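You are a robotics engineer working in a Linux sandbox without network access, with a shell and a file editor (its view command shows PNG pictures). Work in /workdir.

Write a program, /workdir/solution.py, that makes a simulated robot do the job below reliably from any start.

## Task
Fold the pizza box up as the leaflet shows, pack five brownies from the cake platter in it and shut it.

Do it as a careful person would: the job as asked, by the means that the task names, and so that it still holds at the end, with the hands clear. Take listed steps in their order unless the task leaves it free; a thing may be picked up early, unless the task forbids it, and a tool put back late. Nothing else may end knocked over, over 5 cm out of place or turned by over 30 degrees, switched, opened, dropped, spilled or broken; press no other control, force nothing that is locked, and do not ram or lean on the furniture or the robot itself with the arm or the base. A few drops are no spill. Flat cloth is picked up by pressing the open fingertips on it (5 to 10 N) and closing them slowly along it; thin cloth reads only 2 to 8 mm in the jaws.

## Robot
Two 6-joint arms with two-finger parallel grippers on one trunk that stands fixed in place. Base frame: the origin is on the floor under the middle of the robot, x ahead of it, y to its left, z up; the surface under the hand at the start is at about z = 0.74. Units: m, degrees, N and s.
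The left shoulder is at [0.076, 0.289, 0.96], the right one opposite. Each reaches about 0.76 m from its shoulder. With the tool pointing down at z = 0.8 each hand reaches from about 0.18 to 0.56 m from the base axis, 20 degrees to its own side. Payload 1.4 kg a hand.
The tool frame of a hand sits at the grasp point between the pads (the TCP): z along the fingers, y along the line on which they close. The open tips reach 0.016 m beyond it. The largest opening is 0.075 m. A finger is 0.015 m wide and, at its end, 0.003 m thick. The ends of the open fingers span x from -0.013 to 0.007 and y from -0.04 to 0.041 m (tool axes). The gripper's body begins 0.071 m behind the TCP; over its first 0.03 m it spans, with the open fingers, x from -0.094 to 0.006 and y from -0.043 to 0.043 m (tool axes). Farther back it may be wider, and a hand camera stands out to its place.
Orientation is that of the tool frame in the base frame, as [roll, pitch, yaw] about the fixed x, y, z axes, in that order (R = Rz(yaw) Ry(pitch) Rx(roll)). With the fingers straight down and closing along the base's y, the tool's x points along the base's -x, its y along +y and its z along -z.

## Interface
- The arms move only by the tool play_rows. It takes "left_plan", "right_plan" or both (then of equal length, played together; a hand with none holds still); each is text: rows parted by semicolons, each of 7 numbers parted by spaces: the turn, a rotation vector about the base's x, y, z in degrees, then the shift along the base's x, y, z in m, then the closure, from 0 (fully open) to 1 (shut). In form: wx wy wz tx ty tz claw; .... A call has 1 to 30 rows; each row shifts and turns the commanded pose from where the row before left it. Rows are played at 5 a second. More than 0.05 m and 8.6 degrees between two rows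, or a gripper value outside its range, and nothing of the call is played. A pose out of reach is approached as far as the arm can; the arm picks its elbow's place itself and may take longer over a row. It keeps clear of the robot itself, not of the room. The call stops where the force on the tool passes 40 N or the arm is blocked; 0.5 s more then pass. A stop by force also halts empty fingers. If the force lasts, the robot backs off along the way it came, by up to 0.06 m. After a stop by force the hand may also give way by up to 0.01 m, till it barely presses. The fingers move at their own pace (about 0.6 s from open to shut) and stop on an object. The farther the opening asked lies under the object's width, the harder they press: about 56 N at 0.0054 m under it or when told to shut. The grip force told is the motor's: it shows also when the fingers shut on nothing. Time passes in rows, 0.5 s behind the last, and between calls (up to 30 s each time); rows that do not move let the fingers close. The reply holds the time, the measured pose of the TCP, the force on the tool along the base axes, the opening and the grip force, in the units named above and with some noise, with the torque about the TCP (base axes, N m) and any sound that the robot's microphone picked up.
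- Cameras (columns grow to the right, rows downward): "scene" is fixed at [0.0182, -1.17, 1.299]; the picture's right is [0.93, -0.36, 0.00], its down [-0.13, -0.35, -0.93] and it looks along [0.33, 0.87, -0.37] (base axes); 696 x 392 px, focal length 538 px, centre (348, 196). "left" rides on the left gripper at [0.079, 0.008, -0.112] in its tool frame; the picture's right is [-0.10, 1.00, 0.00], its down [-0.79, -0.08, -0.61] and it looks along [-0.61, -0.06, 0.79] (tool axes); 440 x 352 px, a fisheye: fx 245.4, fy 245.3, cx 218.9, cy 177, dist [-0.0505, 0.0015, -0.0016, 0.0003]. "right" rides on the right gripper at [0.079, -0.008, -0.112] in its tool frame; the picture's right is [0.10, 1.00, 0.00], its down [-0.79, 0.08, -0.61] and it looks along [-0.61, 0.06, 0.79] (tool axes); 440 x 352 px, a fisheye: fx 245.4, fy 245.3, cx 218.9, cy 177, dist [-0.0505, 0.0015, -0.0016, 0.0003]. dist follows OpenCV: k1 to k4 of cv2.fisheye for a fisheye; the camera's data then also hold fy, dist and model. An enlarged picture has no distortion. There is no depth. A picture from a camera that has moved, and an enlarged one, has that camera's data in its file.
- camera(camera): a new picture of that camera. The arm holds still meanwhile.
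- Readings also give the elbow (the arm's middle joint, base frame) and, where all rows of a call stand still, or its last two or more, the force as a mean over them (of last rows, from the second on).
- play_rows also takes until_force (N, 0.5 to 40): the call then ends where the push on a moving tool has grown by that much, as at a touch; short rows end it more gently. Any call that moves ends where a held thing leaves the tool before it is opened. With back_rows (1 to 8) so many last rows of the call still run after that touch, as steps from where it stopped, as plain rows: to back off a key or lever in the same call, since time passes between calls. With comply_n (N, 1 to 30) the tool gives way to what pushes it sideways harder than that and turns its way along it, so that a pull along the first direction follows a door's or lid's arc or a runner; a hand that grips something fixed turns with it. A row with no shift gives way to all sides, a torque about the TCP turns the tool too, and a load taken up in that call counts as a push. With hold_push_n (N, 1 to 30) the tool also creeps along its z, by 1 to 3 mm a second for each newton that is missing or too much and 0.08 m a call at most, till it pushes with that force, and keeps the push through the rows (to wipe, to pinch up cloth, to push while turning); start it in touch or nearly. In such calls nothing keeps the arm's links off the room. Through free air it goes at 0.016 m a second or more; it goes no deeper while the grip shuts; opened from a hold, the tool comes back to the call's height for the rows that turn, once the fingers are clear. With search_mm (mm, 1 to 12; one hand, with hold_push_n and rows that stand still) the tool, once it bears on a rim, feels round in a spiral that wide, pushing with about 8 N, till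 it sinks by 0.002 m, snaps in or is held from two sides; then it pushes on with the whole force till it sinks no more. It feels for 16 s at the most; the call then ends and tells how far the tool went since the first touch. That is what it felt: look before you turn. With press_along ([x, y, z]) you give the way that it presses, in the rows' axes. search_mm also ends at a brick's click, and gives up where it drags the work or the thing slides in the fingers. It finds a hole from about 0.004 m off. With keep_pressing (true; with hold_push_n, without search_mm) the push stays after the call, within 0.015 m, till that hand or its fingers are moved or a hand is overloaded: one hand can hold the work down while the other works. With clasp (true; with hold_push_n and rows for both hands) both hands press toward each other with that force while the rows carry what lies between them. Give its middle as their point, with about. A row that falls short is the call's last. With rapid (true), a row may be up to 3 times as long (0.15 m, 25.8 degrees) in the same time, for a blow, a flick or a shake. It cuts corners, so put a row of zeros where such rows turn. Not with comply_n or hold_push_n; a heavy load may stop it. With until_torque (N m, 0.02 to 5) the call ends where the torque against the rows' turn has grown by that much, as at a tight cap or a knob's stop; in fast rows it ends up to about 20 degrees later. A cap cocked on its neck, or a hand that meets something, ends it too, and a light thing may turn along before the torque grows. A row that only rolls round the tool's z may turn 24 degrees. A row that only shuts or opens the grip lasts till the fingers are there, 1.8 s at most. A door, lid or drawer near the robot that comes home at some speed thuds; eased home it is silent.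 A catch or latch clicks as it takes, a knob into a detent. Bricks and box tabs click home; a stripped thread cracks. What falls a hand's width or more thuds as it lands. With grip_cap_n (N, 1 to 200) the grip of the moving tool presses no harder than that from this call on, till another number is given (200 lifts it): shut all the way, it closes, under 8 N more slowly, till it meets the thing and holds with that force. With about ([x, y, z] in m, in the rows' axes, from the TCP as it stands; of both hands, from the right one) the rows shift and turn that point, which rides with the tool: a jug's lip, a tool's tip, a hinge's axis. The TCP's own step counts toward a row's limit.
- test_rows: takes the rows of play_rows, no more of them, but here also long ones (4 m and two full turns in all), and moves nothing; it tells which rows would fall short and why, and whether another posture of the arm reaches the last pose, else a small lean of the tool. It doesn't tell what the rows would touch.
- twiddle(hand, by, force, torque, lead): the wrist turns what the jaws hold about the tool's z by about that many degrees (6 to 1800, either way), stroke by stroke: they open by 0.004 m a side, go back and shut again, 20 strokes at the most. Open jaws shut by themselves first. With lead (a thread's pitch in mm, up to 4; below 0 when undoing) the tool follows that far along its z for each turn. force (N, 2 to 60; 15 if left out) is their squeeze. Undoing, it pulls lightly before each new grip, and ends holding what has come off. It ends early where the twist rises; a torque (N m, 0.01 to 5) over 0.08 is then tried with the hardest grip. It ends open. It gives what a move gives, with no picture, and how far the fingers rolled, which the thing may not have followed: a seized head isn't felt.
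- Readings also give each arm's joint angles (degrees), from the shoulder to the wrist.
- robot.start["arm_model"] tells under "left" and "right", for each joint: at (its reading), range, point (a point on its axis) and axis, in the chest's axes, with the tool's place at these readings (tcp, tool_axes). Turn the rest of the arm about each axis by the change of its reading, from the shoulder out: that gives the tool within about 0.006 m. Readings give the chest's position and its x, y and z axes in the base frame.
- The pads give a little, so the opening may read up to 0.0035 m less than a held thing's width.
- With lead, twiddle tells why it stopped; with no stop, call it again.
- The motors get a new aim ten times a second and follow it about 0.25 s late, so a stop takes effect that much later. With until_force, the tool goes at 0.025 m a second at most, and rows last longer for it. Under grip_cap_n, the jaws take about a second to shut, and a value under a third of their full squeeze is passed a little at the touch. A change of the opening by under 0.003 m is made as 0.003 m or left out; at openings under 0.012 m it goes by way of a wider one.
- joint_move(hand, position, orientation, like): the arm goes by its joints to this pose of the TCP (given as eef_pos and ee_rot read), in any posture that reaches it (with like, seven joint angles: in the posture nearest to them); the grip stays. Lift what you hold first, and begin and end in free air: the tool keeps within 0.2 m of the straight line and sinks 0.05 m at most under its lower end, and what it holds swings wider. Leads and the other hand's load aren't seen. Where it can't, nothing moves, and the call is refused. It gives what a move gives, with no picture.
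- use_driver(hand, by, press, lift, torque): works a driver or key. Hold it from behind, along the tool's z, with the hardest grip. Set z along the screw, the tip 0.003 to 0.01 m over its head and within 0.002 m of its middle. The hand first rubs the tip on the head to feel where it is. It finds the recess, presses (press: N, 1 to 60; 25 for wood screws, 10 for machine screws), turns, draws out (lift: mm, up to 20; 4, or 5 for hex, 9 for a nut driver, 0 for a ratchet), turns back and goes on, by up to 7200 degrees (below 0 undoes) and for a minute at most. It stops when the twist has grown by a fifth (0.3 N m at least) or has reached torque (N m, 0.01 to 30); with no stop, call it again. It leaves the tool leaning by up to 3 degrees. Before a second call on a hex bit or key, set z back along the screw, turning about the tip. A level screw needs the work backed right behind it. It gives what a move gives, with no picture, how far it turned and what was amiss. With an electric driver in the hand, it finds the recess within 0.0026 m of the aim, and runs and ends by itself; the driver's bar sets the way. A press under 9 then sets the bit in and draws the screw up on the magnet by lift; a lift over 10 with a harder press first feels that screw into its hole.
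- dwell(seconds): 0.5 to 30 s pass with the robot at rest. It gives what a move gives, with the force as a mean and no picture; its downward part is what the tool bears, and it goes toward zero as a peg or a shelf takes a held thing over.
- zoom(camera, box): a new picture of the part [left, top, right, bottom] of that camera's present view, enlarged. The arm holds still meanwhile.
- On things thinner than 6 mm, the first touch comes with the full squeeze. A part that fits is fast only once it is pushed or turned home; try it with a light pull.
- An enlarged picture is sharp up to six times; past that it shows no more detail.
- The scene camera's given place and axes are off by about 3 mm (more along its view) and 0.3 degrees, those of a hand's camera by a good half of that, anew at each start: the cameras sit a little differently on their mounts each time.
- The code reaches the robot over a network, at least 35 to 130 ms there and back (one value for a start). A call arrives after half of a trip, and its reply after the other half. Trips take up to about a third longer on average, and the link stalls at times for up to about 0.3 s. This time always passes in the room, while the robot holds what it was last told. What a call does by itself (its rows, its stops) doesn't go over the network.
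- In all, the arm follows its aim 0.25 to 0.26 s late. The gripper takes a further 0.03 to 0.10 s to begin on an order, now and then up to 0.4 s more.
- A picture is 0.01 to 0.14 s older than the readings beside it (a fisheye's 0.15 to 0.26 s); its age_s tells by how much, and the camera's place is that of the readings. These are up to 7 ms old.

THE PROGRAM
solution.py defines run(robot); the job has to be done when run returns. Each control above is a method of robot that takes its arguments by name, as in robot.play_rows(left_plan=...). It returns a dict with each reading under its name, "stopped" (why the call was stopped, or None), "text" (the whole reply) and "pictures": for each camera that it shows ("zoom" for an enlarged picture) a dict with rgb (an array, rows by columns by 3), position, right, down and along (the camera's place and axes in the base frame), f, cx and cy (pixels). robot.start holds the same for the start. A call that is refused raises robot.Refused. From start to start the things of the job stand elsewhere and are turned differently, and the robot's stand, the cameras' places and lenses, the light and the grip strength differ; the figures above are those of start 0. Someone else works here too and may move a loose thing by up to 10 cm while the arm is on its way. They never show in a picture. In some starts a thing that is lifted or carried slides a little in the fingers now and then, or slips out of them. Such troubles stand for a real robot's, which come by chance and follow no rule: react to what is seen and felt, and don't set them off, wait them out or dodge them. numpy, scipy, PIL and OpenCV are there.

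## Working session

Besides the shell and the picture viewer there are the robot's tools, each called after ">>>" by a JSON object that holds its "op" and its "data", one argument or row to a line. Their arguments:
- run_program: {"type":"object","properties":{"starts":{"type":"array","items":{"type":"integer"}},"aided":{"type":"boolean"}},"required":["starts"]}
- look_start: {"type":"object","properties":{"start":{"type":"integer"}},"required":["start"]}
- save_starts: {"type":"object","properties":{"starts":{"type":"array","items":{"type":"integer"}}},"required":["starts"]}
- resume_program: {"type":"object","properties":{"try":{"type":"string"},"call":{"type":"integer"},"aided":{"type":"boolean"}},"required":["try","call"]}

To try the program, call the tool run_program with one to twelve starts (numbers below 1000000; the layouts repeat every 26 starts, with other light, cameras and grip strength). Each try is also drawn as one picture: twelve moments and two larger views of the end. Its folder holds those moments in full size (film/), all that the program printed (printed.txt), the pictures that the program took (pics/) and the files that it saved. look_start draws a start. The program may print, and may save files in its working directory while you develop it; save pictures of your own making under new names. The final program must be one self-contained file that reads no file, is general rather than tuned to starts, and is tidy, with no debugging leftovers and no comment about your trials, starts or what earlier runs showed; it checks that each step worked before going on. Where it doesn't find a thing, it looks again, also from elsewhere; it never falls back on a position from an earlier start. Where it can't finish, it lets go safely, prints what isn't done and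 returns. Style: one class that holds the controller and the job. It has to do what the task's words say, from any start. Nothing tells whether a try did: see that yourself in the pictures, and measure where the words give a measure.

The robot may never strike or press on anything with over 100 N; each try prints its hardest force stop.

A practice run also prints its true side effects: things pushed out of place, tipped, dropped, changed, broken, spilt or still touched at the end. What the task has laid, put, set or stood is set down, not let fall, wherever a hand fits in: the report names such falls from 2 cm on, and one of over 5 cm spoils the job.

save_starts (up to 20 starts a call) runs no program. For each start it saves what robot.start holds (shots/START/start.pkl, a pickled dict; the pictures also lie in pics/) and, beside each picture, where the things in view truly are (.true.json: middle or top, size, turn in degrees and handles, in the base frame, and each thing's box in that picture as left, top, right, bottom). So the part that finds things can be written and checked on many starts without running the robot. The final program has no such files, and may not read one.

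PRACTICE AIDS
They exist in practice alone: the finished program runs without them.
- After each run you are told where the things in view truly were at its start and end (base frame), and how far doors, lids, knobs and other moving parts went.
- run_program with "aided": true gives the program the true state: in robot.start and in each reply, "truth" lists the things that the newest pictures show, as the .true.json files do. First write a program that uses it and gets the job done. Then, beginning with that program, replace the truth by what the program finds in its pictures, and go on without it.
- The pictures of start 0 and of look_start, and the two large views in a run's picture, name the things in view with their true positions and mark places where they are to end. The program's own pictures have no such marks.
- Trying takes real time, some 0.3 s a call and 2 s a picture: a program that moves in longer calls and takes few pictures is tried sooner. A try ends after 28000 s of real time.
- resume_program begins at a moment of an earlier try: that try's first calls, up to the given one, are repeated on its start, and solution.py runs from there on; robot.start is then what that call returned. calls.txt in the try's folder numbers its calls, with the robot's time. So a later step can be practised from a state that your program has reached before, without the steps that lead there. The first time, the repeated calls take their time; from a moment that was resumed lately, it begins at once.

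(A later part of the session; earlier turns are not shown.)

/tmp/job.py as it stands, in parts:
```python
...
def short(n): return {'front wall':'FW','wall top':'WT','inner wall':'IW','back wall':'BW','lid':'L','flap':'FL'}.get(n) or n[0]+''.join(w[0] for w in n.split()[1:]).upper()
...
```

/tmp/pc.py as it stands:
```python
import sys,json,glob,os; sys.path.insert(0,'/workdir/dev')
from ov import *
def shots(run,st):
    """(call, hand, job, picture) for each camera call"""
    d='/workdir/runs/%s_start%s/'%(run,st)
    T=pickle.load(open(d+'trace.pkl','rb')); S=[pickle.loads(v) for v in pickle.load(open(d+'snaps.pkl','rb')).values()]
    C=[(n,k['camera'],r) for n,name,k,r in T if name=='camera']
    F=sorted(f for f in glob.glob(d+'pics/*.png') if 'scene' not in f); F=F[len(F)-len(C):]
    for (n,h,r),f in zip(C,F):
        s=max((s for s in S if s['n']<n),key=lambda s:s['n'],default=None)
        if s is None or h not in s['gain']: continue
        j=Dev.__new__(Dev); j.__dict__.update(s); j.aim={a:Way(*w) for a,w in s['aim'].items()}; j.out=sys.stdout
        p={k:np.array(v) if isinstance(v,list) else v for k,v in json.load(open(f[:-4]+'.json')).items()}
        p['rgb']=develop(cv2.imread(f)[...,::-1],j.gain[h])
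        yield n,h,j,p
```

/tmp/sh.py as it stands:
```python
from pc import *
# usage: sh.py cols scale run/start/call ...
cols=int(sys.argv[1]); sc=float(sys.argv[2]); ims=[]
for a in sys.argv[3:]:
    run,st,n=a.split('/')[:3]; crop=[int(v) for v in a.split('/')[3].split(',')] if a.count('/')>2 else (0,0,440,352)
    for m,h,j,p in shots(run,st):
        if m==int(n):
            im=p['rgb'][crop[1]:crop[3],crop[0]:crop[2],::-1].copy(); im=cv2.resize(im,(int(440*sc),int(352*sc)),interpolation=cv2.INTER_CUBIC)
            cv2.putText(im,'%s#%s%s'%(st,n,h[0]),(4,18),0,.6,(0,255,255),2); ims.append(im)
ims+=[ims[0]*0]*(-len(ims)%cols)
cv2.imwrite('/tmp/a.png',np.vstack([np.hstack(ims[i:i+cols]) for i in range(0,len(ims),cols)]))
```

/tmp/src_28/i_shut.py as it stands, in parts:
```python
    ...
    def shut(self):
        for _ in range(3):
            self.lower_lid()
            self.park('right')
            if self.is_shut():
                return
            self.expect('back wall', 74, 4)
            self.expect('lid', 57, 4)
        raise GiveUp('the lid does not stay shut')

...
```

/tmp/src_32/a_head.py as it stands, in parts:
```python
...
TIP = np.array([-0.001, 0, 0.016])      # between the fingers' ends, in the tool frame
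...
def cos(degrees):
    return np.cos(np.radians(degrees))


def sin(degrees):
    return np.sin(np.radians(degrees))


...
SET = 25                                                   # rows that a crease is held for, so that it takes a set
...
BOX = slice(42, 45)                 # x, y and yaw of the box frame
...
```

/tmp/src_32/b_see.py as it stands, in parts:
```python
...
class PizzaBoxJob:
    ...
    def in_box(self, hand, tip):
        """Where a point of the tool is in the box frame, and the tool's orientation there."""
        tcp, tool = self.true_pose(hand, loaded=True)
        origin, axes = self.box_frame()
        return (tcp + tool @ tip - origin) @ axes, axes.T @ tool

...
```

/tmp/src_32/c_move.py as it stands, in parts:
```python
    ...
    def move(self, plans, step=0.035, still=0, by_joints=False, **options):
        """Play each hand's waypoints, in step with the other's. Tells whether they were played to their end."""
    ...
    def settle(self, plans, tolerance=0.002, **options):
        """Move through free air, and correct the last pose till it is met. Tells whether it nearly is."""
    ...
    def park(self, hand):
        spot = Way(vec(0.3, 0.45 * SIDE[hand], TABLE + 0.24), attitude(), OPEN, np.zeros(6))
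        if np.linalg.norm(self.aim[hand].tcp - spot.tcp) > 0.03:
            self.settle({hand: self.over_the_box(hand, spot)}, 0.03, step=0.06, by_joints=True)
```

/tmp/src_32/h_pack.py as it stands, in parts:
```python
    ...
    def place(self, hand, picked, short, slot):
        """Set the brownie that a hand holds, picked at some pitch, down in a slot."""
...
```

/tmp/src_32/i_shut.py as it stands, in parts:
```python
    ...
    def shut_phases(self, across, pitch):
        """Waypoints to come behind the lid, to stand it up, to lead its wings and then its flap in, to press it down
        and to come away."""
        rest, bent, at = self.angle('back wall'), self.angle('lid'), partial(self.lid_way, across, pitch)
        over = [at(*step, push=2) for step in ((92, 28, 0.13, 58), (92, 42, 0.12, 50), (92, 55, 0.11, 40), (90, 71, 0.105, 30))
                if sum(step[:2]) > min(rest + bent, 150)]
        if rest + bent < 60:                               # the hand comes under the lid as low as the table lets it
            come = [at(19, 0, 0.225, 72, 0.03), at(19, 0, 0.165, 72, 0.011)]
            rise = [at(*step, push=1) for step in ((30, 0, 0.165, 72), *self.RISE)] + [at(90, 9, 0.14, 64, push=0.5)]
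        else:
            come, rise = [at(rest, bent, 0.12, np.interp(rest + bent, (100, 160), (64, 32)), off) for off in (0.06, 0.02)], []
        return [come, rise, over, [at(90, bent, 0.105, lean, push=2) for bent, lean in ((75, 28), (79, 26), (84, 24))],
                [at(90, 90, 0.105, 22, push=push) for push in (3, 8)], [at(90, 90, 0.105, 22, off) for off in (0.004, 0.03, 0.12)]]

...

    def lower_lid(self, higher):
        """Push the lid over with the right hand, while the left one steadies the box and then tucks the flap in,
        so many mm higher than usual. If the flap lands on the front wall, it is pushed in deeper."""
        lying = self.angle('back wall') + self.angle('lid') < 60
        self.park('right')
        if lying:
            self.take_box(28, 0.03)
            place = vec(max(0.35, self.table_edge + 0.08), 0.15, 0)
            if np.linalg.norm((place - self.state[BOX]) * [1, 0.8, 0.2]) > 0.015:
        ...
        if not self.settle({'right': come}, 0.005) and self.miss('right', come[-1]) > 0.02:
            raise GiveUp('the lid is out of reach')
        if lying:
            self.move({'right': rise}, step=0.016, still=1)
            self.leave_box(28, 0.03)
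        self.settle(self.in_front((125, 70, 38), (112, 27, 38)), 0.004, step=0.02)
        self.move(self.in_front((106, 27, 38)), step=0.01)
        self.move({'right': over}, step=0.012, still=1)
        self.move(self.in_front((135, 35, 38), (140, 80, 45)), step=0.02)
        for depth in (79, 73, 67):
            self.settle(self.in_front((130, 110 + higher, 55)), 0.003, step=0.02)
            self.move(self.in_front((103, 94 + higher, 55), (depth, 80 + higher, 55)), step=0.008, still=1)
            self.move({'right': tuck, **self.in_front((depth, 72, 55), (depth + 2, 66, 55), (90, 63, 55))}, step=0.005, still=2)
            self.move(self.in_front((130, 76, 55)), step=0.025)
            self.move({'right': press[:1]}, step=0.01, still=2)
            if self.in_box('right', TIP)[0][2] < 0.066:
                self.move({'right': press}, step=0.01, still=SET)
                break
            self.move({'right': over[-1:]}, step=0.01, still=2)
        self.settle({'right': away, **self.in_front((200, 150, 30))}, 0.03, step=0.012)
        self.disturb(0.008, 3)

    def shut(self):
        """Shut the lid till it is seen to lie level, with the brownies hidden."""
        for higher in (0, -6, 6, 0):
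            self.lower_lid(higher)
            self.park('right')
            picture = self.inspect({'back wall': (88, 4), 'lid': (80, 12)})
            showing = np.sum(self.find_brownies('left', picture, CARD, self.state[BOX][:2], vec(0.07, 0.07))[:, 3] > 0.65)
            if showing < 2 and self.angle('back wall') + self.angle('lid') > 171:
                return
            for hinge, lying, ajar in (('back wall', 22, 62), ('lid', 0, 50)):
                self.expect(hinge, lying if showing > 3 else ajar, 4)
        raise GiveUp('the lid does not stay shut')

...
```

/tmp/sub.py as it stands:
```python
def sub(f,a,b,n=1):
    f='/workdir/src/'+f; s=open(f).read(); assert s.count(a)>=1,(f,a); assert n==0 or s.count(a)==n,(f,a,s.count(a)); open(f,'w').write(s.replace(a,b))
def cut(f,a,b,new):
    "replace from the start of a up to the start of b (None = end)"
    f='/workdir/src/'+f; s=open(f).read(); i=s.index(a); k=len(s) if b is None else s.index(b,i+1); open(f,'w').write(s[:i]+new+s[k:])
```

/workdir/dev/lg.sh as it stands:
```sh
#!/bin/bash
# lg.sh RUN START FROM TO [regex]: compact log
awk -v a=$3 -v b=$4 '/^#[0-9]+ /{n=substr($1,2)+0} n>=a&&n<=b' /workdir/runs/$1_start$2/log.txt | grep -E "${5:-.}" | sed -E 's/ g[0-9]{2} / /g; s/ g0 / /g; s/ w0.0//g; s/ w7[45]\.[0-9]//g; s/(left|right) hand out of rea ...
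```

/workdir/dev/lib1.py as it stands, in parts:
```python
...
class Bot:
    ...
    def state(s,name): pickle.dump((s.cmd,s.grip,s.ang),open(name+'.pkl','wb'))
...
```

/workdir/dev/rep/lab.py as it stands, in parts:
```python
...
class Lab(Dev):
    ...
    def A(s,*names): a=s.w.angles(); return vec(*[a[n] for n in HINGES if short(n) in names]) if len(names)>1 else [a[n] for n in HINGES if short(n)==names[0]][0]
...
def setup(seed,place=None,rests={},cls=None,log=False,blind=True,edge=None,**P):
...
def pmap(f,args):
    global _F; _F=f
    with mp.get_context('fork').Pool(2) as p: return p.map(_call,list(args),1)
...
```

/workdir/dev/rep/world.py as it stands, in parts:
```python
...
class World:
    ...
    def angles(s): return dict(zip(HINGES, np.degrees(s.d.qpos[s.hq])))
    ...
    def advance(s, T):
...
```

```bash
cd /workdir; cat > /tmp/p1.py <<'EOF'
exec(open('/tmp/sub.py').read())
sub('i_shut.py','(92, 55, 0.11, 40), (90, 71, 0.105, 30))','(92, 55, 0.11, 40), (90, 67, 0.105, 32))')
sub('i_shut.py','((75, 28), (79, 26), (84, 24))','((73, 29), (79, 26), (84, 24))')
cut('i_shut.py','    def lower_lid(self, higher):','        lying =','''    def tuck_flap(self, depth, ajar, tuck, press):
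        """Push the flap's edge in with the back of the left fingers, lower the lid and press it shut.
        If the flap does not go in behind the front wall, the lid is let up again before the flap is bent out."""
        self.settle(self.in_front((135, 78, 25)), 0.003, step=0.02)
        self.move(self.in_front((102, 72, 25), (depth, 64, 25)), step=0.008, still=1)
        self.move({'right': tuck, **self.in_front((depth, 64, 30), (depth + 3, 63, 35), (depth + 12, 63, 35))}, step=0.005, still=2)
        if self.in_box('right', TIP)[0][2] < 0.072:
            self.move(self.in_front((130, 76, 35)), step=0.025)
            self.move({'right': press[:1]}, step=0.01, still=2)
            if self.in_box('right', TIP)[0][2] < 0.06:
                self.move({'right': press}, step=0.01, still=SET)
                return True
        self.settle({'right': [ajar._replace(wrench=np.zeros(6))], **self.in_front((135, 70, 30))}, 0.003, step=0.01)
        return False

    def lower_lid(self):
        """Push the lid over with the right hand, while the left one steadies the box and then tucks the flap in."""
''')
cut('i_shut.py','        self.move(self.in_front((135, 35, 38), (140, 80, 45)), step=0.02)','        self.settle({\'right\': away','''        self.move(self.in_front((135, 35, 38)), step=0.02)
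        any(self.tuck_flap(depth, over[-1], tuck, press) for depth in (80, 73, 66, 84))
''')
sub('i_shut.py','''        for higher in (0, -6, 6, 0):
            self.lower_lid(higher)''','''        for _ in range(3):
            self.lower_lid()''')
EOF
python3 /tmp/p1.py; dev/mk.sh /tmp/e.py
cat > /tmp/l8.py <<'EOF'
exec(open('/workdir/dev/rep/lab.py').read())
class L(Lab):
    dy=dz=dr=0
    def leave_box(s,*a):
        super().leave_box(*a); s.state[BOX][1]+=s.DY; 
    def in_front(s,*st):
        w=super().in_front(*st); return {'left':[x._replace(tcp=x.tcp+s.dz*Z) for x in w['left']]}
    def lid_way(s,across,pitch,raised,bent,*a,**k):
        return super().lid_way(across,pitch,raised,bent+s.dr*(60<bent<86),*a,**k)
    def tuck_flap(s,*a):
        s.tries=getattr(s,'tries',0)+1; s.L0=s.A('L'); return super().tuck_flap(*a)
def f(seed,dy,dz,dr,mu=1.1):
    j=setup(seed,(.35,.12,0),dict(fS=(92,91),nS=(92,91),fFE=(85,90),nFE=(85,90),fBE=(95,95),nBE=(95,95),FW=(90,90),WT=(90,90),IW=(90,90),BW=(25,25),fW=(93,93),nW=(93,93),FL=(78,78)),cls=L,log='/tmp/rep/s%d_%d_%d_%d.txt'%(seed,dy,dz,dr),mu_pad=mu)
    w=j.w; j.DY=dy/1e3; j.dz=dz/1e3; j.dr=dr
    for i in range(5):
        a=w.m.jnt_qposadr[w.m.body('b%d'%i).jntadr[0]]; w.d.qpos[a:a+7]=.35+j.SLOTS[i][0],.12+j.SLOTS[i][2],.7535,1,0,0,0
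    w.advance(.3); t=time.time()
    try: j.lower_lid(); j.park('right'); w.advance(3)
    except Exception: return traceback.format_exc()[-600:]
    return '%d dy%d dz%d dr%d tries %d L0 %.0f '%(seed,dy,dz,dr,j.tries,j.L0)+' '.join('%s%.0f'%(short(n),a) for n,a in j.w.angles().items() if short(n) in ('BW','L','FL','fW','nW'))+' t%.0f real%.0f'%(j.w.t,time.time()-t)+str((w.place()*[1e3,1e3,1]).round())
if __name__=='__main__':
  for r in pmap(f,[(1,0,0,0)]+[(s,dy,dz,dr) for s in (4,) for dy in (-6,6) for dz in (-5,6) for dr in (-4,5)]): print(r)
EOF
time python3 /tmp/l8.py; cut -c1-150 /tmp/rep/s1_0_0_0.txt | tail -16
```

```text
1 dy0 dz0 dr0 tries 3 L0 120 BW36 L122 FL79 fW100 nW101 t87 real17[364.  55.   8.]
4 dy-6 dz-5 dr-4 tries 4 L0 120 BW24 L73 FL76 fW98 nW98 t96 real15[367. 135.   2.]
4 dy-6 dz-5 dr5 tries 4 L0 126 BW31 L113 FL80 fW108 nW107 t96 real15[373.  93.   5.]
4 dy-6 dz6 dr-4 tries 4 L0 114 BW23 L71 FL80 fW97 nW98 t99 real15[358. 157.  -0.]
4 dy-6 dz6 dr5 tries 4 L0 118 BW23 L70 FL80 fW97 nW98 t95 real14[359. 157.  -0.]
4 dy6 dz-5 dr-4 tries 4 L0 116 BW24 L73 FL75 fW98 nW98 t93 real14[367. 148.   2.]
4 dy6 dz-5 dr5 tries 4 L0 121 BW24 L73 FL76 fW98 nW98 t93 real14[368. 146.   1.]
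4 dy6 dz6 dr-4 tries 4 L0 116 BW24 L73 FL75 fW98 nW98 t93 real15[367. 148.   2.]
4 dy6 dz6 dr5 tries 4 L0 121 BW24 L73 FL76 fW98 nW98 t92 real14[368. 145.   1.]
MISS r 29 l 1
#25 t47 tuck_flap:1859 B360,145,0.8 fBE=141 fW=124 |l 1,134,79 w0.0 g42 F2,-2,-1 
#26 t50 tuck_flap:1860 B361,144,0.9 BW=5 FL=90 nBE=148 nW=119 |l 6,73,66 w0.0 g42 F3,-1,0 
#27 t54 tuck_flap:1861 B370,105,4.0 BW=23 FL=86 fBE=148 fW=139 nBE=163 |r 15,16,76 w0.0 g42 F-2,7,10 |l 2,87,62 w0.0 g42 F1,2,2 
#28 t56 tuck_flap:1868 B371,70,7.1 FL=84 fBE=150 fW=135 nW=118 |r 14,-19,79 w0.0 g42 F1,5,6 |l -1,135,69 w0.0 g42 F0,2,-1 
#29 t57 tuck_flap:1868 B369,67,7.5 L=124 fBE=151 fW=131 nBE=164 nW=113 |r 9,-23,81 w0.0 g42 F2,4,3 |l -1,135,70 w0.0 g42 F-1,1,1 
#30 t58 tuck_flap:1868 B368,66,7.7 BW=26 L=120 fW=125 nW=109 |r -0,-23,84 w0.0 g42 F1,1,2 |l 1,136,70 w0.0 g42 F1,1,0 
MISS r 21 l 1
#31 t60 tuck_flap:1859 fBE=152 |l 1,135,79 w0.0 g42 F-1,1,-1 
#32 t63 tuck_flap:1860  |l 3,66,65 w0.0 g42 F-1,2,0 
#33 t66 tuck_flap:1861 B366,65,8.0 BW=33 L=119 FL=86 fBE=156 fW=129 nBE=170 nW=105 |r -10,-12,51 w0.0 g42 F1,2,1 |l -2,77,62 w0.0 g42 F-2,-1,3 
#34 t67 tuck_flap:1863  |l 0,131,76 w0.0 g42 F2,1,-0 
#35 t68 tuck_flap:1864 BW=35 L=121 FL=85 fS=90 fBE=158 fW=133 nBE=172 nW=104 |r -11,-7,42 w0.0 g42 F1,2,5 
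#37 t76 tuck_flap:1866 B364,56,7.6 IW=94 BW=38 L=124 FL=81 fBE=175 fW=105 nS=90 nBE=175 |r -16,-13,20 w0.0 g42 F1,2,1 
#38 t81 lower_lid:1895 B364,55,7.5 BW=36 L=122 fW=101 nW=102 |r -15,-12,158 w0.0 g42 F1,0,-1 |l 1,201,150 w0.0 g42 F2,-0,-3 
#39 t84 park:864  |r -51,-606,223 w75.0 g0 F-1,-1,1 
real	1m14.633s
user	2m9.749s
sys	0m0.300s
```

```bash
cd /workdir; cut -c1-170 /tmp/rep/s1_0_0_0.txt | head -24; cat /tmp/sub.py; sed -n 18,60p src/i_shut.py
```

```text
#0 t0 setup:51 B325,-22,-5.0  SEE
#0 t0 setup:51  SEE
#1 t3 take_box:1500 B350,120,0.0 FW=90 WT=89 IW=90 BW=12 L=-3 FL=78 fS=91 fFE=90 fBE=95 fW=93 nS=91 nFE=90 nBE=95 nW=93 |l -19,95,97 w30.0 g0 F-1,-1,-2 
#2 t3 take_box:1501  SEE
#3 t5 take_box:1502  |l -13,98,68 w30.0 g0 F-0,0,-0 
#4 t6 take_box:1502  |l -16,97,67 w30.0 g0 F-1,1,-2 
#5 t7 take_box:1503  |l -21,100,27 w30.0 g0 F-3,4,-1 
#6 t9 take_box:1504 B350,120,-0.1 IW=92 |l -19,99,27 w9.6 g28 F-1,1,1 
#7 t10 slide:996 B351,150,0.4  |l -18,128,28 w9.7 g28 F-1,-1,3 
#8 t11 hold_stil:1519  |l -17,99,27 w9.7 g28 F-0,-1,9 
#9 t14 lower_lid:1884  |r -2,-373,179 w0.0 g42 F-1,-0,-1 
#10 t16 lower_lid:1885 B355,169,3.4 BW=15 L=-5 FL=100 |r 9,-324,60 w0.0 g42 F-5,-10,1 
#11 t17 lower_lid:1885 B355,173,3.5 L=-6 FL=103 |r 12,-321,55 w0.0 g42 F-1,-18,4 
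#12 t18 lower_lid:1885 B355,178,3.1 FL=106 |r 9,-315,56 w0.0 g42 F-1,-15,3 
MISS r 8
#13 t24 lower_lid:1888 B354,178,2.3 BW=27 L=77 FL=85 fBE=97 nBE=97 |r -7,-61,219 w0.0 g42 F-1,-2,3 
#14 t27 leave_box:1514 B353,157,0.4 WT=84 IW=96 L=79 FL=82 nBE=96 |l -15,99,76 w30.0 g0 F0,2,-0 
#15 t29 lower_lid:1890 B353,156,0.4 WT=86 IW=94 FL=81 |l -1,113,27 w0.0 g42 F-0,0,0 
#16 t30 lower_lid:1891 B354,155,-0.5 L=80 |l 1,111,28 w0.0 g42 F-3,2,1 
#17 t34 lower_lid:1892 WT=87 IW=92 BW=17 L=114 FL=88 fBE=138 fW=123 nBE=139 nW=122 |r -15,35,132 w0.0 g42 F-0,3,6 
#18 t35 lower_lid:1893  |l 0,135,36 w0.0 g42 F0,1,2 
#19 t36 tuck_flap:1859 BW=15 L=116 |l -0,134,79 w0.0 g42 F-1,-1,1 
#20 t39 tuck_flap:1860 B354,154,-0.5 BW=14 L=117 nBE=140 |l 4,81,66 w0.0 g42 F0,-1,-1 
#21 t42 tuck_flap:1861 BW=15 L=122 fBE=140 fW=131 nBE=144 nW=127 |r -13,47,105 w0.0 g42 F1,2,6 |l -0,92,63 w0.0 g42 F-1,0,0 
def sub(f,a,b,n=1):
    f='/workdir/src/'+f; s=open(f).read(); assert s.count(a)>=1,(f,a); assert n==0 or s.count(a)==n,(f,a,s.count(a)); open(f,'w').write(s.replace(a,b))
def cut(f,a,b,new):
    "replace from the start of a up to the start of b (None = end)"
    f='/workdir/src/'+f; s=open(f).read(); i=s.index(a); k=len(s) if b is None else s.index(b,i+1); open(f,'w').write(s[:i]+new+s[k:])
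    def lid_path(self, across, pitch):
        return [way for phase in self.shut_phases(across, pitch) for way in phase[:1] + phase[-1:]]

    def in_front(self, *steps):
        """Waypoints of the left hand's shut fingers in front of the box, from steps of y and z in mm and their lean."""
        return {'left': [self.way(vec(0, y, z) / 1000, turn(X, -lean) @ attitude(), 0) for y, z, lean in steps]}

    def tuck_flap(self, depth, ajar, tuck, press):
        """Push the flap's edge in with the back of the left fingers, lower the lid and press it shut.
        If the flap does not go in behind the front wall, the lid is let up again before the flap is bent out."""
        self.settle(self.in_front((135, 78, 25)), 0.003, step=0.02)
        self.move(self.in_front((102, 72, 25), (depth, 64, 25)), step=0.008, still=1)
        self.move({'right': tuck, **self.in_front((depth, 64, 30), (depth + 3, 63, 35), (depth + 12, 63, 35))}, step=0.005, still=2)
        if self.in_box('right', TIP)[0][2] < 0.072:
            self.move(self.in_front((130, 76, 35)), step=0.025)
            self.move({'right': press[:1]}, step=0.01, still=2)
            if self.in_box('right', TIP)[0][2] < 0.06:
                self.move({'right': press}, step=0.01, still=SET)
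                return True
        self.settle({'right': [ajar._replace(wrench=np.zeros(6))], **self.in_front((135, 70, 30))}, 0.003, step=0.01)
        return False

    def lower_lid(self):
        """Push the lid over with the right hand, while the left one steadies the box and then tucks the flap in."""
        lying = self.angle('back wall') + self.angle('lid') < 60
        self.park('right')
        if lying:
            self.take_box(28, 0.03)
            place = vec(max(0.35, self.table_edge + 0.08), 0.15, 0)
            if np.linalg.norm((place - self.state[BOX]) * [1, 0.8, 0.2]) > 0.015:
                self.slide('left', place)
            self.hold_still(12, 28)
        choice = self.easiest([Choice(60 * abs(across) + 0.1 * pitch, 'right', partial(self.lid_path, across, pitch))
                               for across, pitch in product((0, 0.025, 0.05, -0.03, -0.06), (0, 12, 24))], False)
        come, rise, over, tuck, press, away = self.shut_phases(*choice.phases.args)
        self.glide('right', lifted(come[0], 0.12 * lying))
        if not self.settle({'right': come}, 0.005) and self.miss('right', come[-1]) > 0.02:
            raise GiveUp('the lid is out of reach')
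        if lying:
            self.move({'right': rise}, step=0.016, still=1)
            self.leave_box(28, 0.03)
        self.settle(self.in_front((125, 70, 38), (112, 27, 38)), 0.004, step=0.02)
        self.move(self.in_front((106, 27, 38)), step=0.01)
```

```bash
cd /workdir; sed -i 's/BW=(25,25)/BW=(39,39)/' /tmp/l8.py; time python3 /tmp/l8.py; cut -c1-150 /tmp/rep/s1_0_0_0.txt | head -28
```

```text
1 dy0 dz0 dr0 tries 4 L0 82 BW90 L90 FL90 fW93 nW93 t92 real10[352. 143.  -0.]
4 dy-6 dz-5 dr-4 tries 4 L0 62 BW53 L44 FL77 fW93 nW93 t85 real9[358. 157.   0.]
4 dy-6 dz-5 dr5 tries 1 L0 69 BW89 L91 FL89 fW93 nW93 t59 real6[358. 148.   0.]
4 dy-6 dz6 dr-4 tries 4 L0 64 BW54 L46 FL77 fW93 nW93 t87 real9[357. 148.   0.]
4 dy-6 dz6 dr5 tries 1 L0 69 BW89 L91 FL89 fW93 nW93 t59 real6[357. 147.   0.]
4 dy6 dz-5 dr-4 tries 4 L0 64 BW54 L46 FL77 fW93 nW93 t85 real9[358. 155.   0.]
4 dy6 dz-5 dr5 tries 2 L0 74 BW89 L90 FL89 fW93 nW93 t68 real7[357. 149.   0.]
4 dy6 dz6 dr-4 tries 4 L0 65 BW54 L47 FL77 fW93 nW93 t87 real9[357. 148.   0.]
4 dy6 dz6 dr5 tries 2 L0 74 BW89 L90 FL89 fW93 nW93 t68 real6[357. 148.   0.]
#0 t0 setup:51 B325,-22,-5.0  SEE
#0 t0 setup:51  SEE
#1 t3 take_box:1500 B350,120,0.0 FW=90 WT=89 IW=90 BW=23 L=-3 FL=78 fS=91 fFE=90 fBE=95 fW=93 nS=91 nFE=90 nBE=95 nW=93 |l -19,95,97 w30.0 g0 F-1,-1,-
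#2 t4 take_box:1501  SEE
#3 t5 take_box:1502  |l -13,98,68 w30.0 g0 F-0,0,-0 
#4 t6 take_box:1502  |l -15,98,67 w30.0 g0 F-1,1,-2 
#5 t7 take_box:1503  |l -21,99,27 w30.0 g0 F-3,4,-1 
#6 t9 take_box:1504 B350,120,-0.2 IW=92 |l -19,98,27 w9.7 g28 F-1,1,2 
#7 t10 slide:996 B351,150,0.4  |l -19,128,28 w9.7 g28 F-1,-0,3 
#8 t12 hold_stil:1519  |l -17,99,27 w9.7 g28 F-0,-1,9 
#9 t14 lower_lid:1884  |r -2,-373,179 w0.0 g42 F-1,-0,-1 
#10 t16 lower_lid:1885  |r -2,-310,58 w0.0 g42 F-3,0,-1 
#11 t22 lower_lid:1888 B351,150,0.5 BW=88 L=12 |r -0,-82,195 w0.0 g42 F0,-3,2 
#12 t24 leave_box:1514  |l -15,96,76 w30.0 g0 F1,-1,1 
#13 t27 lower_lid:1890 IW=91 L=11 |l 1,113,27 w0.0 g42 F1,1,3 
#14 t28 lower_lid:1891  |l 4,108,28 w0.0 g42 F0,2,-0 
#15 t31 lower_lid:1892 BW=91 L=68 |r -1,0,99 w0.0 g42 F-1,2,-0 
#16 t32 lower_lid:1893  |l -1,135,36 w0.0 g42 F-2,1,1 
#17 t34 tuck_flap:1859  |l 1,134,79 w0.0 g42 F1,-1,1 
#18 t36 tuck_flap:1860 BW=87 L=73 FL=105 |l 3,84,66 w0.0 g42 F0,2,2 
#19 t39 tuck_flap:1861 B351,151,0.5 BW=91 FL=94 |r -1,5,89 w0.0 g42 F-2,-3,9 |l 1,96,56 w0.0 g42 F-0,-1,-0 
#20 t41 tuck_flap:1868 BW=87 FL=84 |r -0,-2,96 w0.0 g42 F0,2,3 |l -1,135,69 w0.0 g42 F0,-1,-1 
#21 t42 tuck_flap:1868 FL=83 |r -1,-6,97 w0.0 g42 F0,-1,1 |l -1,134,69 w0.0 g42 F-1,0,0 
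#22 t44 tuck_flap:1859  |l 0,134,79 w0.0 g42 F0,0,1 
#23 t46 tuck_flap:1860 B352,149,0.4 FL=114 |l 3,77,66 w0.0 g42 F-0,1,-1 
#24 t49 tuck_flap:1861 B352,151,0.5 BW=91 L=74 FL=102 |r -0,3,86 w0.0 g42 F-2,-3,8 |l 2,93,54 w0.0 g42 F-1,3,-4 
#25 t51 tuck_flap:1868 B352,152,0.6 BW=87 FL=84 |r 0,-4,95 w0.0 g42 F1,-1,2 |l 0,135,69 w0.0 g42 F2,-2,-1 
#26 t52 tuck_flap:1868 L=72 FL=83 |r -1,-6,96 w0.0 g42 F-2,-1,-0 |l 1,134,70 w0.0 g42 F3,-1,0 
real	0m38.739s
user	1m11.170s
sys	0m0.295s
```

```bash
cd /workdir; cat > /tmp/p2.py <<'EOF'
exec(open('/tmp/sub.py').read())
sub('i_shut.py','(90, 67, 0.105, 32))','(90, 68, 0.105, 32))')
sub('i_shut.py','for bent, lean in ((73, 29), (79, 26), (84, 24))]','for bent, lean in ((73, 29), (77, 27), (81, 25), (86, 23))]')
cut('i_shut.py','    def tuck_flap(self','        if self.in_box(','''    def at_flap(self, *steps):
        """Waypoints of the left fingers at the flap, from steps of the lid's angle and mm ahead of and below its edge."""
        return self.in_front(*[(193 * np.sin(np.radians(bent)) - 101.5 + ahead, max(193 * np.cos(np.radians(bent)) + 52 - below, 62), 32)
                               for bent, ahead, below in steps])

    def tuck_flap(self, deeper, ajar, tuck, press):
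        """Push the flap in near its end with the left fingers, lower the lid with them and press it shut.
        If the flap does not go in behind the front wall, the lid is let up again before the flap is bent out."""
        bent = np.degrees(np.arccos(np.clip((self.in_box('right', TIP)[0][2] - 0.0543) / 0.105, 0.2, 0.5)))
        self.settle(self.at_flap((bent, 52, 26)), 0.003, step=0.02)
        self.move(self.at_flap((bent, 24, 33), (bent, -3 - deeper, 38)), step=0.008, still=1)
        self.move({'right': tuck, **self.at_flap(*[(low, ahead - deeper, 36) for low, ahead in ((73, -4), (77, -4), (81, -2), (86, 3))])},
                  step=0.005, still=2)
''')
sub('i_shut.py','self.in_front((130, 76, 35))','self.in_front((130, 76, 32))')
sub('i_shut.py','for depth in (80, 73, 66, 84))','for deeper in (0, 6, 12, 0))')
sub('i_shut.py','self.tuck_flap(depth,','self.tuck_flap(deeper,')
EOF
python3 /tmp/p2.py; dev/mk.sh /tmp/e.py; sed -i 's/s.dr\*(60<bent<86)/s.dr*(60<bent<70)/' /tmp/l8.py;  time python3 /tmp/l8.py; cut -c1-150 /tmp/rep/s1_0_0_0.txt | sed -n 17,28p
```

```text
1 dy0 dz0 dr0 tries 1 L0 69 BW89 L91 FL89 fW93 nW93 t61 real6[351. 147.   0.]
4 dy-6 dz-5 dr-4 tries 2 L0 84 BW90 L89 FL90 fW93 nW93 t73 real7[358. 147.  -0.]
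4 dy-6 dz-5 dr5 tries 2 L0 85 BW90 L90 FL90 fW93 nW93 t71 real7[358. 148.  -0.]
4 dy-6 dz6 dr-4 tries 1 L0 63 BW89 L90 FL89 fW93 nW93 t61 real6[358. 143.  -0.]
4 dy-6 dz6 dr5 tries 1 L0 72 BW89 L91 FL89 fW93 nW93 t59 real5[358. 145.  -0.]
4 dy6 dz-5 dr-4 tries 1 L0 63 BW89 L90 FL89 fW93 nW93 t61 real6[357. 148.   0.]
4 dy6 dz-5 dr5 tries 1 L0 72 BW89 L91 FL89 fW93 nW93 t59 real5[357. 148.   0.]
4 dy6 dz6 dr-4 tries 1 L0 63 BW89 L91 FL89 fW93 nW93 t61 real7[357. 148.   0.]
4 dy6 dz6 dr5 tries 2 L0 75 BW89 L90 FL89 fW93 nW93 t68 real7[357. 147.   0.]
#15 t31 lower_lid:1899 BW=91 L=69 |r -1,1,98 w0.0 g42 F-1,2,-0 
#16 t32 lower_lid:1900  |l -1,135,36 w0.0 g42 F-2,1,1 
#17 t34 tuck_flap:1865 L=70 |l 0,127,108 w0.0 g42 F1,-1,1 
#18 t37 tuck_flap:1866 B351,148,0.2 BW=87 L=74 FL=109 fBE=93 nBE=93 |l 1,81,91 w0.0 g42 F0,3,2 
#19 t40 tuck_flap:1867 B351,147,0.1 IW=92 BW=89 L=88 FL=92 |r -1,5,65 w0.0 g42 F-1,0,3 |l 3,97,64 w0.0 g42 F-1,-1,1 
#20 t41 tuck_flap:1870  |l 2,132,79 w0.0 g42 F0,-1,-1 
#21 t43 tuck_flap:1871 L=92 FL=88 |r -1,3,58 w0.0 g42 F1,-1,3 
#23 t50 tuck_flap:1873 L=93 FL=86 |r -1,4,55 w0.0 g42 F1,1,8 
#24 t55 lower_lid:1902 L=91 FL=89 |r -2,6,180 w0.0 g42 F-1,1,1 |l -0,202,150 w0.0 g42 F-2,3,-2 
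#25 t58 park:864  |r -48,-601,224 w75.0 g0 F1,-1,1 
real	0m32.521s
user	0m54.753s
sys	0m0.265s
```

```bash
cd /workdir; W=170 dev/lg.sh 101 98 150 250 "nBE|fold_ear|MARK|MISS" | cut -c1-175 | head -50
```

```text
#151 fold_ear fFE=77 |l 52,131,112 F-0,0,-1 
#152 fold_ear SEE l ok 0.93 101 est 363,10,-6.1 fS~85(85)±1 fFE~79(77)±2 fBE~100(98)±4 nS~97(93)±4 nFE~-40(-42)±1 nBE~91(10)±8
#154 arrange SEE l ok 0.87 165 est 362,10,-6.0 fS~85(85)±1 fFE~79(77)±2 fBE~99(98)±2 nS~92(93)±2 nFE~-41(-42)±1 nBE~89(10)±7
#155 fold_ear |l -133,96,79 F-0,1,-0 
#158 fold_ear nFE=75 |l -48,127,106 F0,-0,-1 
#159 fold_ear SEE l ok 0.87 98 est 363,12,-6.0 fS~86(85)±1 fFE~79(77)±2 fBE~100(98)±2 nS~94(92)±4 nFE~74(75)±3 nBE~90(10)±5
MARK stage4 #159 nFE=75 nS=92 fFE=77 fS=85 nBE=10 fBE=98
#163 arrange SEE l ok 0.94 163 est 363,12,-6.1 fS~85(85)±1 fFE~79(77)±3 fBE~100(98)±2 nS~88(92)±1 nFE~74(75)±3 nBE~90(10)±7
#171 pinch SEE l ok 0.90 156 est 364,12,-5.7 IW~18(9)±3 fS~87(88)±1 fFE~79(78)±3 fBE~100(98)±3 nS~91(92)±0 nFE~73(75)±4 nBE~91(10)±8
#173 arrange SEE l ok 0.87 111 est 363,12,-5.6 IW~15(9)±2 fS~87(88)±1 fFE~79(78)±3 fBE~99(98)±2 nS~91(92)±0 nFE~73(75)±4 nBE~92(10)±8
#176 brace SEE l ok 0.92 116 est 363,12,-5.5 IW~14(9)±2 fS~89(88)±2 fFE~79(78)±3 fBE~99(98)±3 nS~91(92)±2 nFE~73(75)±4 nBE~96(10)±7
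MARK roll #200 nFE=90 FW=91 WT=48 IW=127 nS=90 fFE=90 fS=82 nBE=10 fBE=98
MARK stage5 #215 nFE=90 FW=90 WT=87 IW=92 nS=90 fFE=90 fS=90 nBE=10 fBE=98
#219 arrange SEE r ok 0.94 189 est 363,8,-5.6 FW~91(90)±1 WT~90(87)±2 IW~90(92)±2 fS~90(90)±1 fFE~88(90)±2 fBE~99(98)±3 nS~90(90)±2 nFE~90(90)±2 nBE~96(10)±8
#222 brace SEE r ok 0.81 137 est 363,7,-5.6 FW~91(90)±2 WT~90(87)±3 IW~90(92)±3 fS~90(90)±1 fFE~88(90)±3 fBE~99(98)±4 nS~90(90)±3 nFE~90(90)±3 nBE~96(10)±8
#223 fold_ear |r 71,-118,69 F-0,1,0 
#226 fold_ear fBE=103 |r 58,-114,104 F-1,0,-0 
#227 fold_ear SEE r ok 0.90 145 est 363,8,-5.6 FW~91(90)±2 WT~90(87)±3 IW~90(92)±3 fS~90(90)±1 fFE~88(90)±3 fBE~102(103)±4 nS~90(90)±3 nFE~90(90)±3 nBE~96(10)±8
#229 arrange SEE r ok 0.95 192 est 363,8,-5.6 FW~89(90)±1 WT~90(87)±3 IW~90(92)±3 fS~90(90)±1 fFE~88(90)±3 fBE~102(103)±4 nS~88(90)±1 nFE~87(90)±3 nBE~89(10)±4
#230 fold_ear |r -75,-121,68 F1,1,-0 
#233 fold_ear |r -49,-114,106 F-1,-0,-1 
#234 fold_ear SEE r ok 0.95 210 est 365,7,-5.9 FW~89(90)±1 WT~90(87)±4 IW~90(92)±4 fS~92(90)±1 fFE~88(90)±3 fBE~102(103)±4 nS~88(90)±1 nFE~84(90)±2 nBE~87(10)±20
#236 arrange SEE r ok 0.97 194 est 365,7,-5.8 FW~89(90)±1 WT~90(87)±4 IW~90(92)±4 fS~92(90)±1 fFE~88(90)±3 fBE~102(103)±4 nS~88(90)±1 nFE~83(90)±2 nBE~89(10)±19
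#237 fold_ear |r -81,-127,68 F0,0,1 
#240 fold_ear |r -50,-115,107 F0,1,-0 
#241 fold_ear SEE r ok 0.92 213 est 365,7,-5.9 FW~89(90)±1 WT~90(87)±4 IW~90(92)±4 fS~92(90)±1 fFE~88(90)±4 fBE~102(103)±4 nS~88(90)±1 nFE~82(90)±2 nBE~87(10)±15
#243 arrange SEE r ok 0.97 194 est 365,7,-5.8 FW~89(90)±1 WT~90(87)±4 IW~90(92)±4 fS~92(90)±1 fFE~88(90)±4 fBE~102(103)±4 nS~88(90)±1 nFE~82(90)±2 nBE~88(10)±11
#244 fold_ear |r -81,-126,68 F1,-0,0 
#247 fold_ear |r -48,-112,107 F0,0,-1 
#248 fold_ear SEE r ok 0.95 211 est 365,7,-5.8 FW~90(90)±1 WT~90(87)±4 IW~90(92)±4 fS~93(90)±1 fFE~88(90)±4 fBE~102(103)±4 nS~88(90)±1 nFE~82(90)±2 nBE~89(10)±24
```

```bash
cd /workdir; W=170 dev/lg.sh 101 98 118 150 | cut -c1-175 | head -40; grep -n "def fold_ear\b" -B32 -A45 src/e_two.py | cut -d- -f2- | sed -n 1,82p
```

```text
#118 flatten_s SEE r ok 0.90 103 est 373,-1,-1.0 fS~92(92)±1 fFE~-33(-32)±2 fBE~-34(-36)±1 nS~74(75)±3 nFE~-6(-3)±2 nBE~-4(-3)±2
PLAN arrange s12 - r near side 0 0
#119 arrange |r -139,-40,96 F1,-0,-0 
#120 arrange SEE r ok 0.85 68 est 372,1,-1.2 fS~92(92)±1 fFE~-33(-32)±2 fBE~-34(-36)±1 nS~75(75)±2 nFE~-6(-3)±2 nBE~-4(-3)±2
#121 flatten_s |r -139,-40,66 F-0,0,0 
#123 crease nS=161 nBE=-78 nFE=-78 |r -66,-41,17 F-2,0,20 
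#124 flatten_s nS=94 nFE=-43 nBE=-43 |r -125,-40,87 F-1,-1,-1 
#125 flatten_s SEE r ok 0.89 176 est 372,1,-1.0 fS~92(92)±2 fFE~-33(-32)±2 fBE~-34(-36)±1 nS~92(94)±2 nFE~-40(-43)±1 nBE~-42(-43)±2
MARK stage3 #125 nFE=-43 nS=94 fFE=-32 fS=92 nBE=-43 fBE=-36
PLAN arrange s10 - r far back ear 164 12
#126 arrange |r 131,-106,118 F-1,-1,-0 
#127 arrange SEE r ok 0.92 129 est 371,-1,-1.4 fS~91(92)±1 fFE~-33(-32)±2 fBE~-34(-36)±1 nS~92(94)±2 nFE~-40(-43)±1 nBE~-42(-43)±2
#128 fold_ear |r 132,-104,80 F0,-0,1 
#130 crease fBE=167 fS=81 |r 81,-55,34 F-1,-2,0 
#131 fold_ear fBE=98 |r 44,-112,105 F1,0,-1 
#132 fold_ear SEE r ok 0.97 140 est 370,-1,-1.4 fS~82(81)±1 fFE~-33(-32)±2 fBE~98(98)±4 nS~93(94)±2 nFE~-40(-43)±1 nBE~-42(-43)±2
PLAN arrange s12 - r near back ear 164 0
#133 arrange |r -128,-96,118 F2,0,-0 
#134 arrange SEE r ok 0.93 273 est 370,-1,-1.2 fS~82(81)±1 fFE~-33(-32)±2 fBE~98(98)±4 nS~93(94)±2 nFE~-41(-43)±1 nBE~-43(-43)±1
#135 fold_ear |r -132,-99,78 F-1,0,0 
#137 crease B353,2,-8.0 nBE=44 nS=93 |r -93,-121,39 F3,-9,8 
#138 fold_ear B354,2,-8.0 nBE=10 |r -43,-113,105 F0,-0,-1 
#139 fold_ear SEE r ok 0.52 109 est 366,4,-5.2 fS~84(81)±1 fFE~-33(-32)±1 fBE~98(98)±4 nS~98(93)±3 nFE~-40(-42)±1 nBE~94(10)±11
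#140 let_go |l -15,81,102 F0,0,-0 
PLAN arrange s10 - l far front ear 128 12
#141 park fS=83 |r -24,-459,223 F1,-0,-1 
#142 arrange |l 135,104,116 F-3,2,-1 
#143 arrange SEE l ok 0.81 89 est 365,8,-5.8 fS~83(83)±1 fFE~-33(-32)±1 fBE~98(98)±4 nS~97(93)±3 nFE~-40(-42)±1 nBE~94(10)±11
#144 brace |r -15,-80,26 F0,0,1 
#145 brace |r -15,-81,4 F-0,-0,22 
#146 brace SEE l ok 0.83 90 est 364,10,-6.0 fS~83(83)±1 fFE~-33(-32)±1 fBE~98(98)±4 nS~97(93)±4 nFE~-40(-42)±1 nBE~94(10)±11
#147 fold_ear |l 137,101,77 F1,-1,0 
#148 fold_ear |l 134,103,70 F1,-1,1 
#150 crease fFE=133 fS=85 |l 62,70,37 F-0,2,0 
                   for pitch, yaw in product((0, 12, 24), (0, -25, 25))]
        above, over, back = self.arrange(choices).phases()
        self.settle({'right': above[1:2]}, 0.004)
        self.crease('right', above[2:] + over, 0.02)
        self.settle({'right': back + [lifted(back[-1], 0.05)]}, 0.03)
        self.disturb(0.003, 1)
        self.expect(side, 92, 4)
        for ear in EARS:
            if PANELS[ear].parent == side:
                self.expect(ear, -32, 12)
        self.look('right')

    def flatten_sides(self):
        """A side has been pushed far enough if the floor has bent its back ear outward."""
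        for side, ear in [*zip(SIDES, EARS)] * 2:
            if self.angle(ear) > -20:
                self.flatten_side(side)

    def ear_phases(self, ear, end, pitch):
        """Waypoints to come down behind an ear, to push it right over, and to let it spring back."""
        start, sense = self.angle(ear), np.sign(PANELS[ear].hinge[:2]).prod()

        def at(angle, off=0.0, push=0.0):
            yaw = np.interp(angle, (-25, 5, 30, 150), (0, -25, -25, 5) if 'near' in ear else (0, 0, 0, 25))
            lever = min(np.interp(angle, (70, 130), (0.054, 0.049)), np.interp(angle - start, (-4, 0, 25), (0.026, 0.042, 0.054)))
            return self.behind(ear, angle, turn(Y, -pitch) @ attitude(sense * yaw), lever, off, push)

        down = at(start - np.clip(2 * self.doubt(ear), 4, 20), 0.009)
        return [[lifted(down, 0.08), lifted(down, 0.04), down],
                [at(angle, push=np.interp(angle, (start, start + 30, 155), (0.3, 0.9, 1.9))) for angle in np.linspace(start, end, end // 12)],
                [at(0.85 * end, 0.003), at(0.7 * end, 0.006), at(0.58 * end, 0.009), lifted(at(0.58 * end, 0.009), 0.08)]]

221:    def fold_ear(self, ear, end):
        """Push an ear in to some angle with one hand, while the other holds the box down."""
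        hand = 'left' if 'front' in ear else 'right'
        if hand in self.bracing:
            self.let_go()
        choices = [Choice(0.15 * pitch, hand, partial(self.ear_phases, ear, end, pitch), True) for pitch in (0, 12, 24)]
        above, over, back = self.arrange(choices).phases()
        self.settle({hand: above[1:2]}, 0.004)
        self.crease(hand, above[2:] + over, 0.025)
        self.settle({hand: back}, 0.03)
        self.disturb(0.003, 1)
        self.expect(PANELS[ear].parent, self.angle(PANELS[ear].parent) + 2, 4.5)
        self.expect(ear, 0.53 * end, 22)
        self.look(hand)

    def fold_ears(self):
        for ear in EARS * 3:
            end = EAR_PUSH[ear.split()[1]]
            if self.angle(ear) < 0.4 * end:
                self.fold_ear(ear, end)
        if min(map(self.angle, EARS)) < 45:
            raise GiveUp('an ear does not stay folded in')

    def inspect(self, guesses):
        """Look at the whole box from above, and measure the hinges that have a guess (angle, spread) anew."""
        self.let_go()
        self.glide('left', self.way(vec(0, 0.13, 0.15), attitude(-80), OPEN))
        for hinge, guess in guesses.items():
            self.expect(hinge, *guess)
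        picture = self.look('left')
        for hinge in guesses:
            if self.doubt(hinge) > 5:
                self.expect(hinge, self.angle(hinge), 4.5)
        return picture
```

```bash
cd /tmp; python3 sh.py 3 1.2 101/98/154 101/98/229 101/98/234 101/98/243 101/98/145 101/98/141 2>&1 | tail -3
```

```text
(no output)
```

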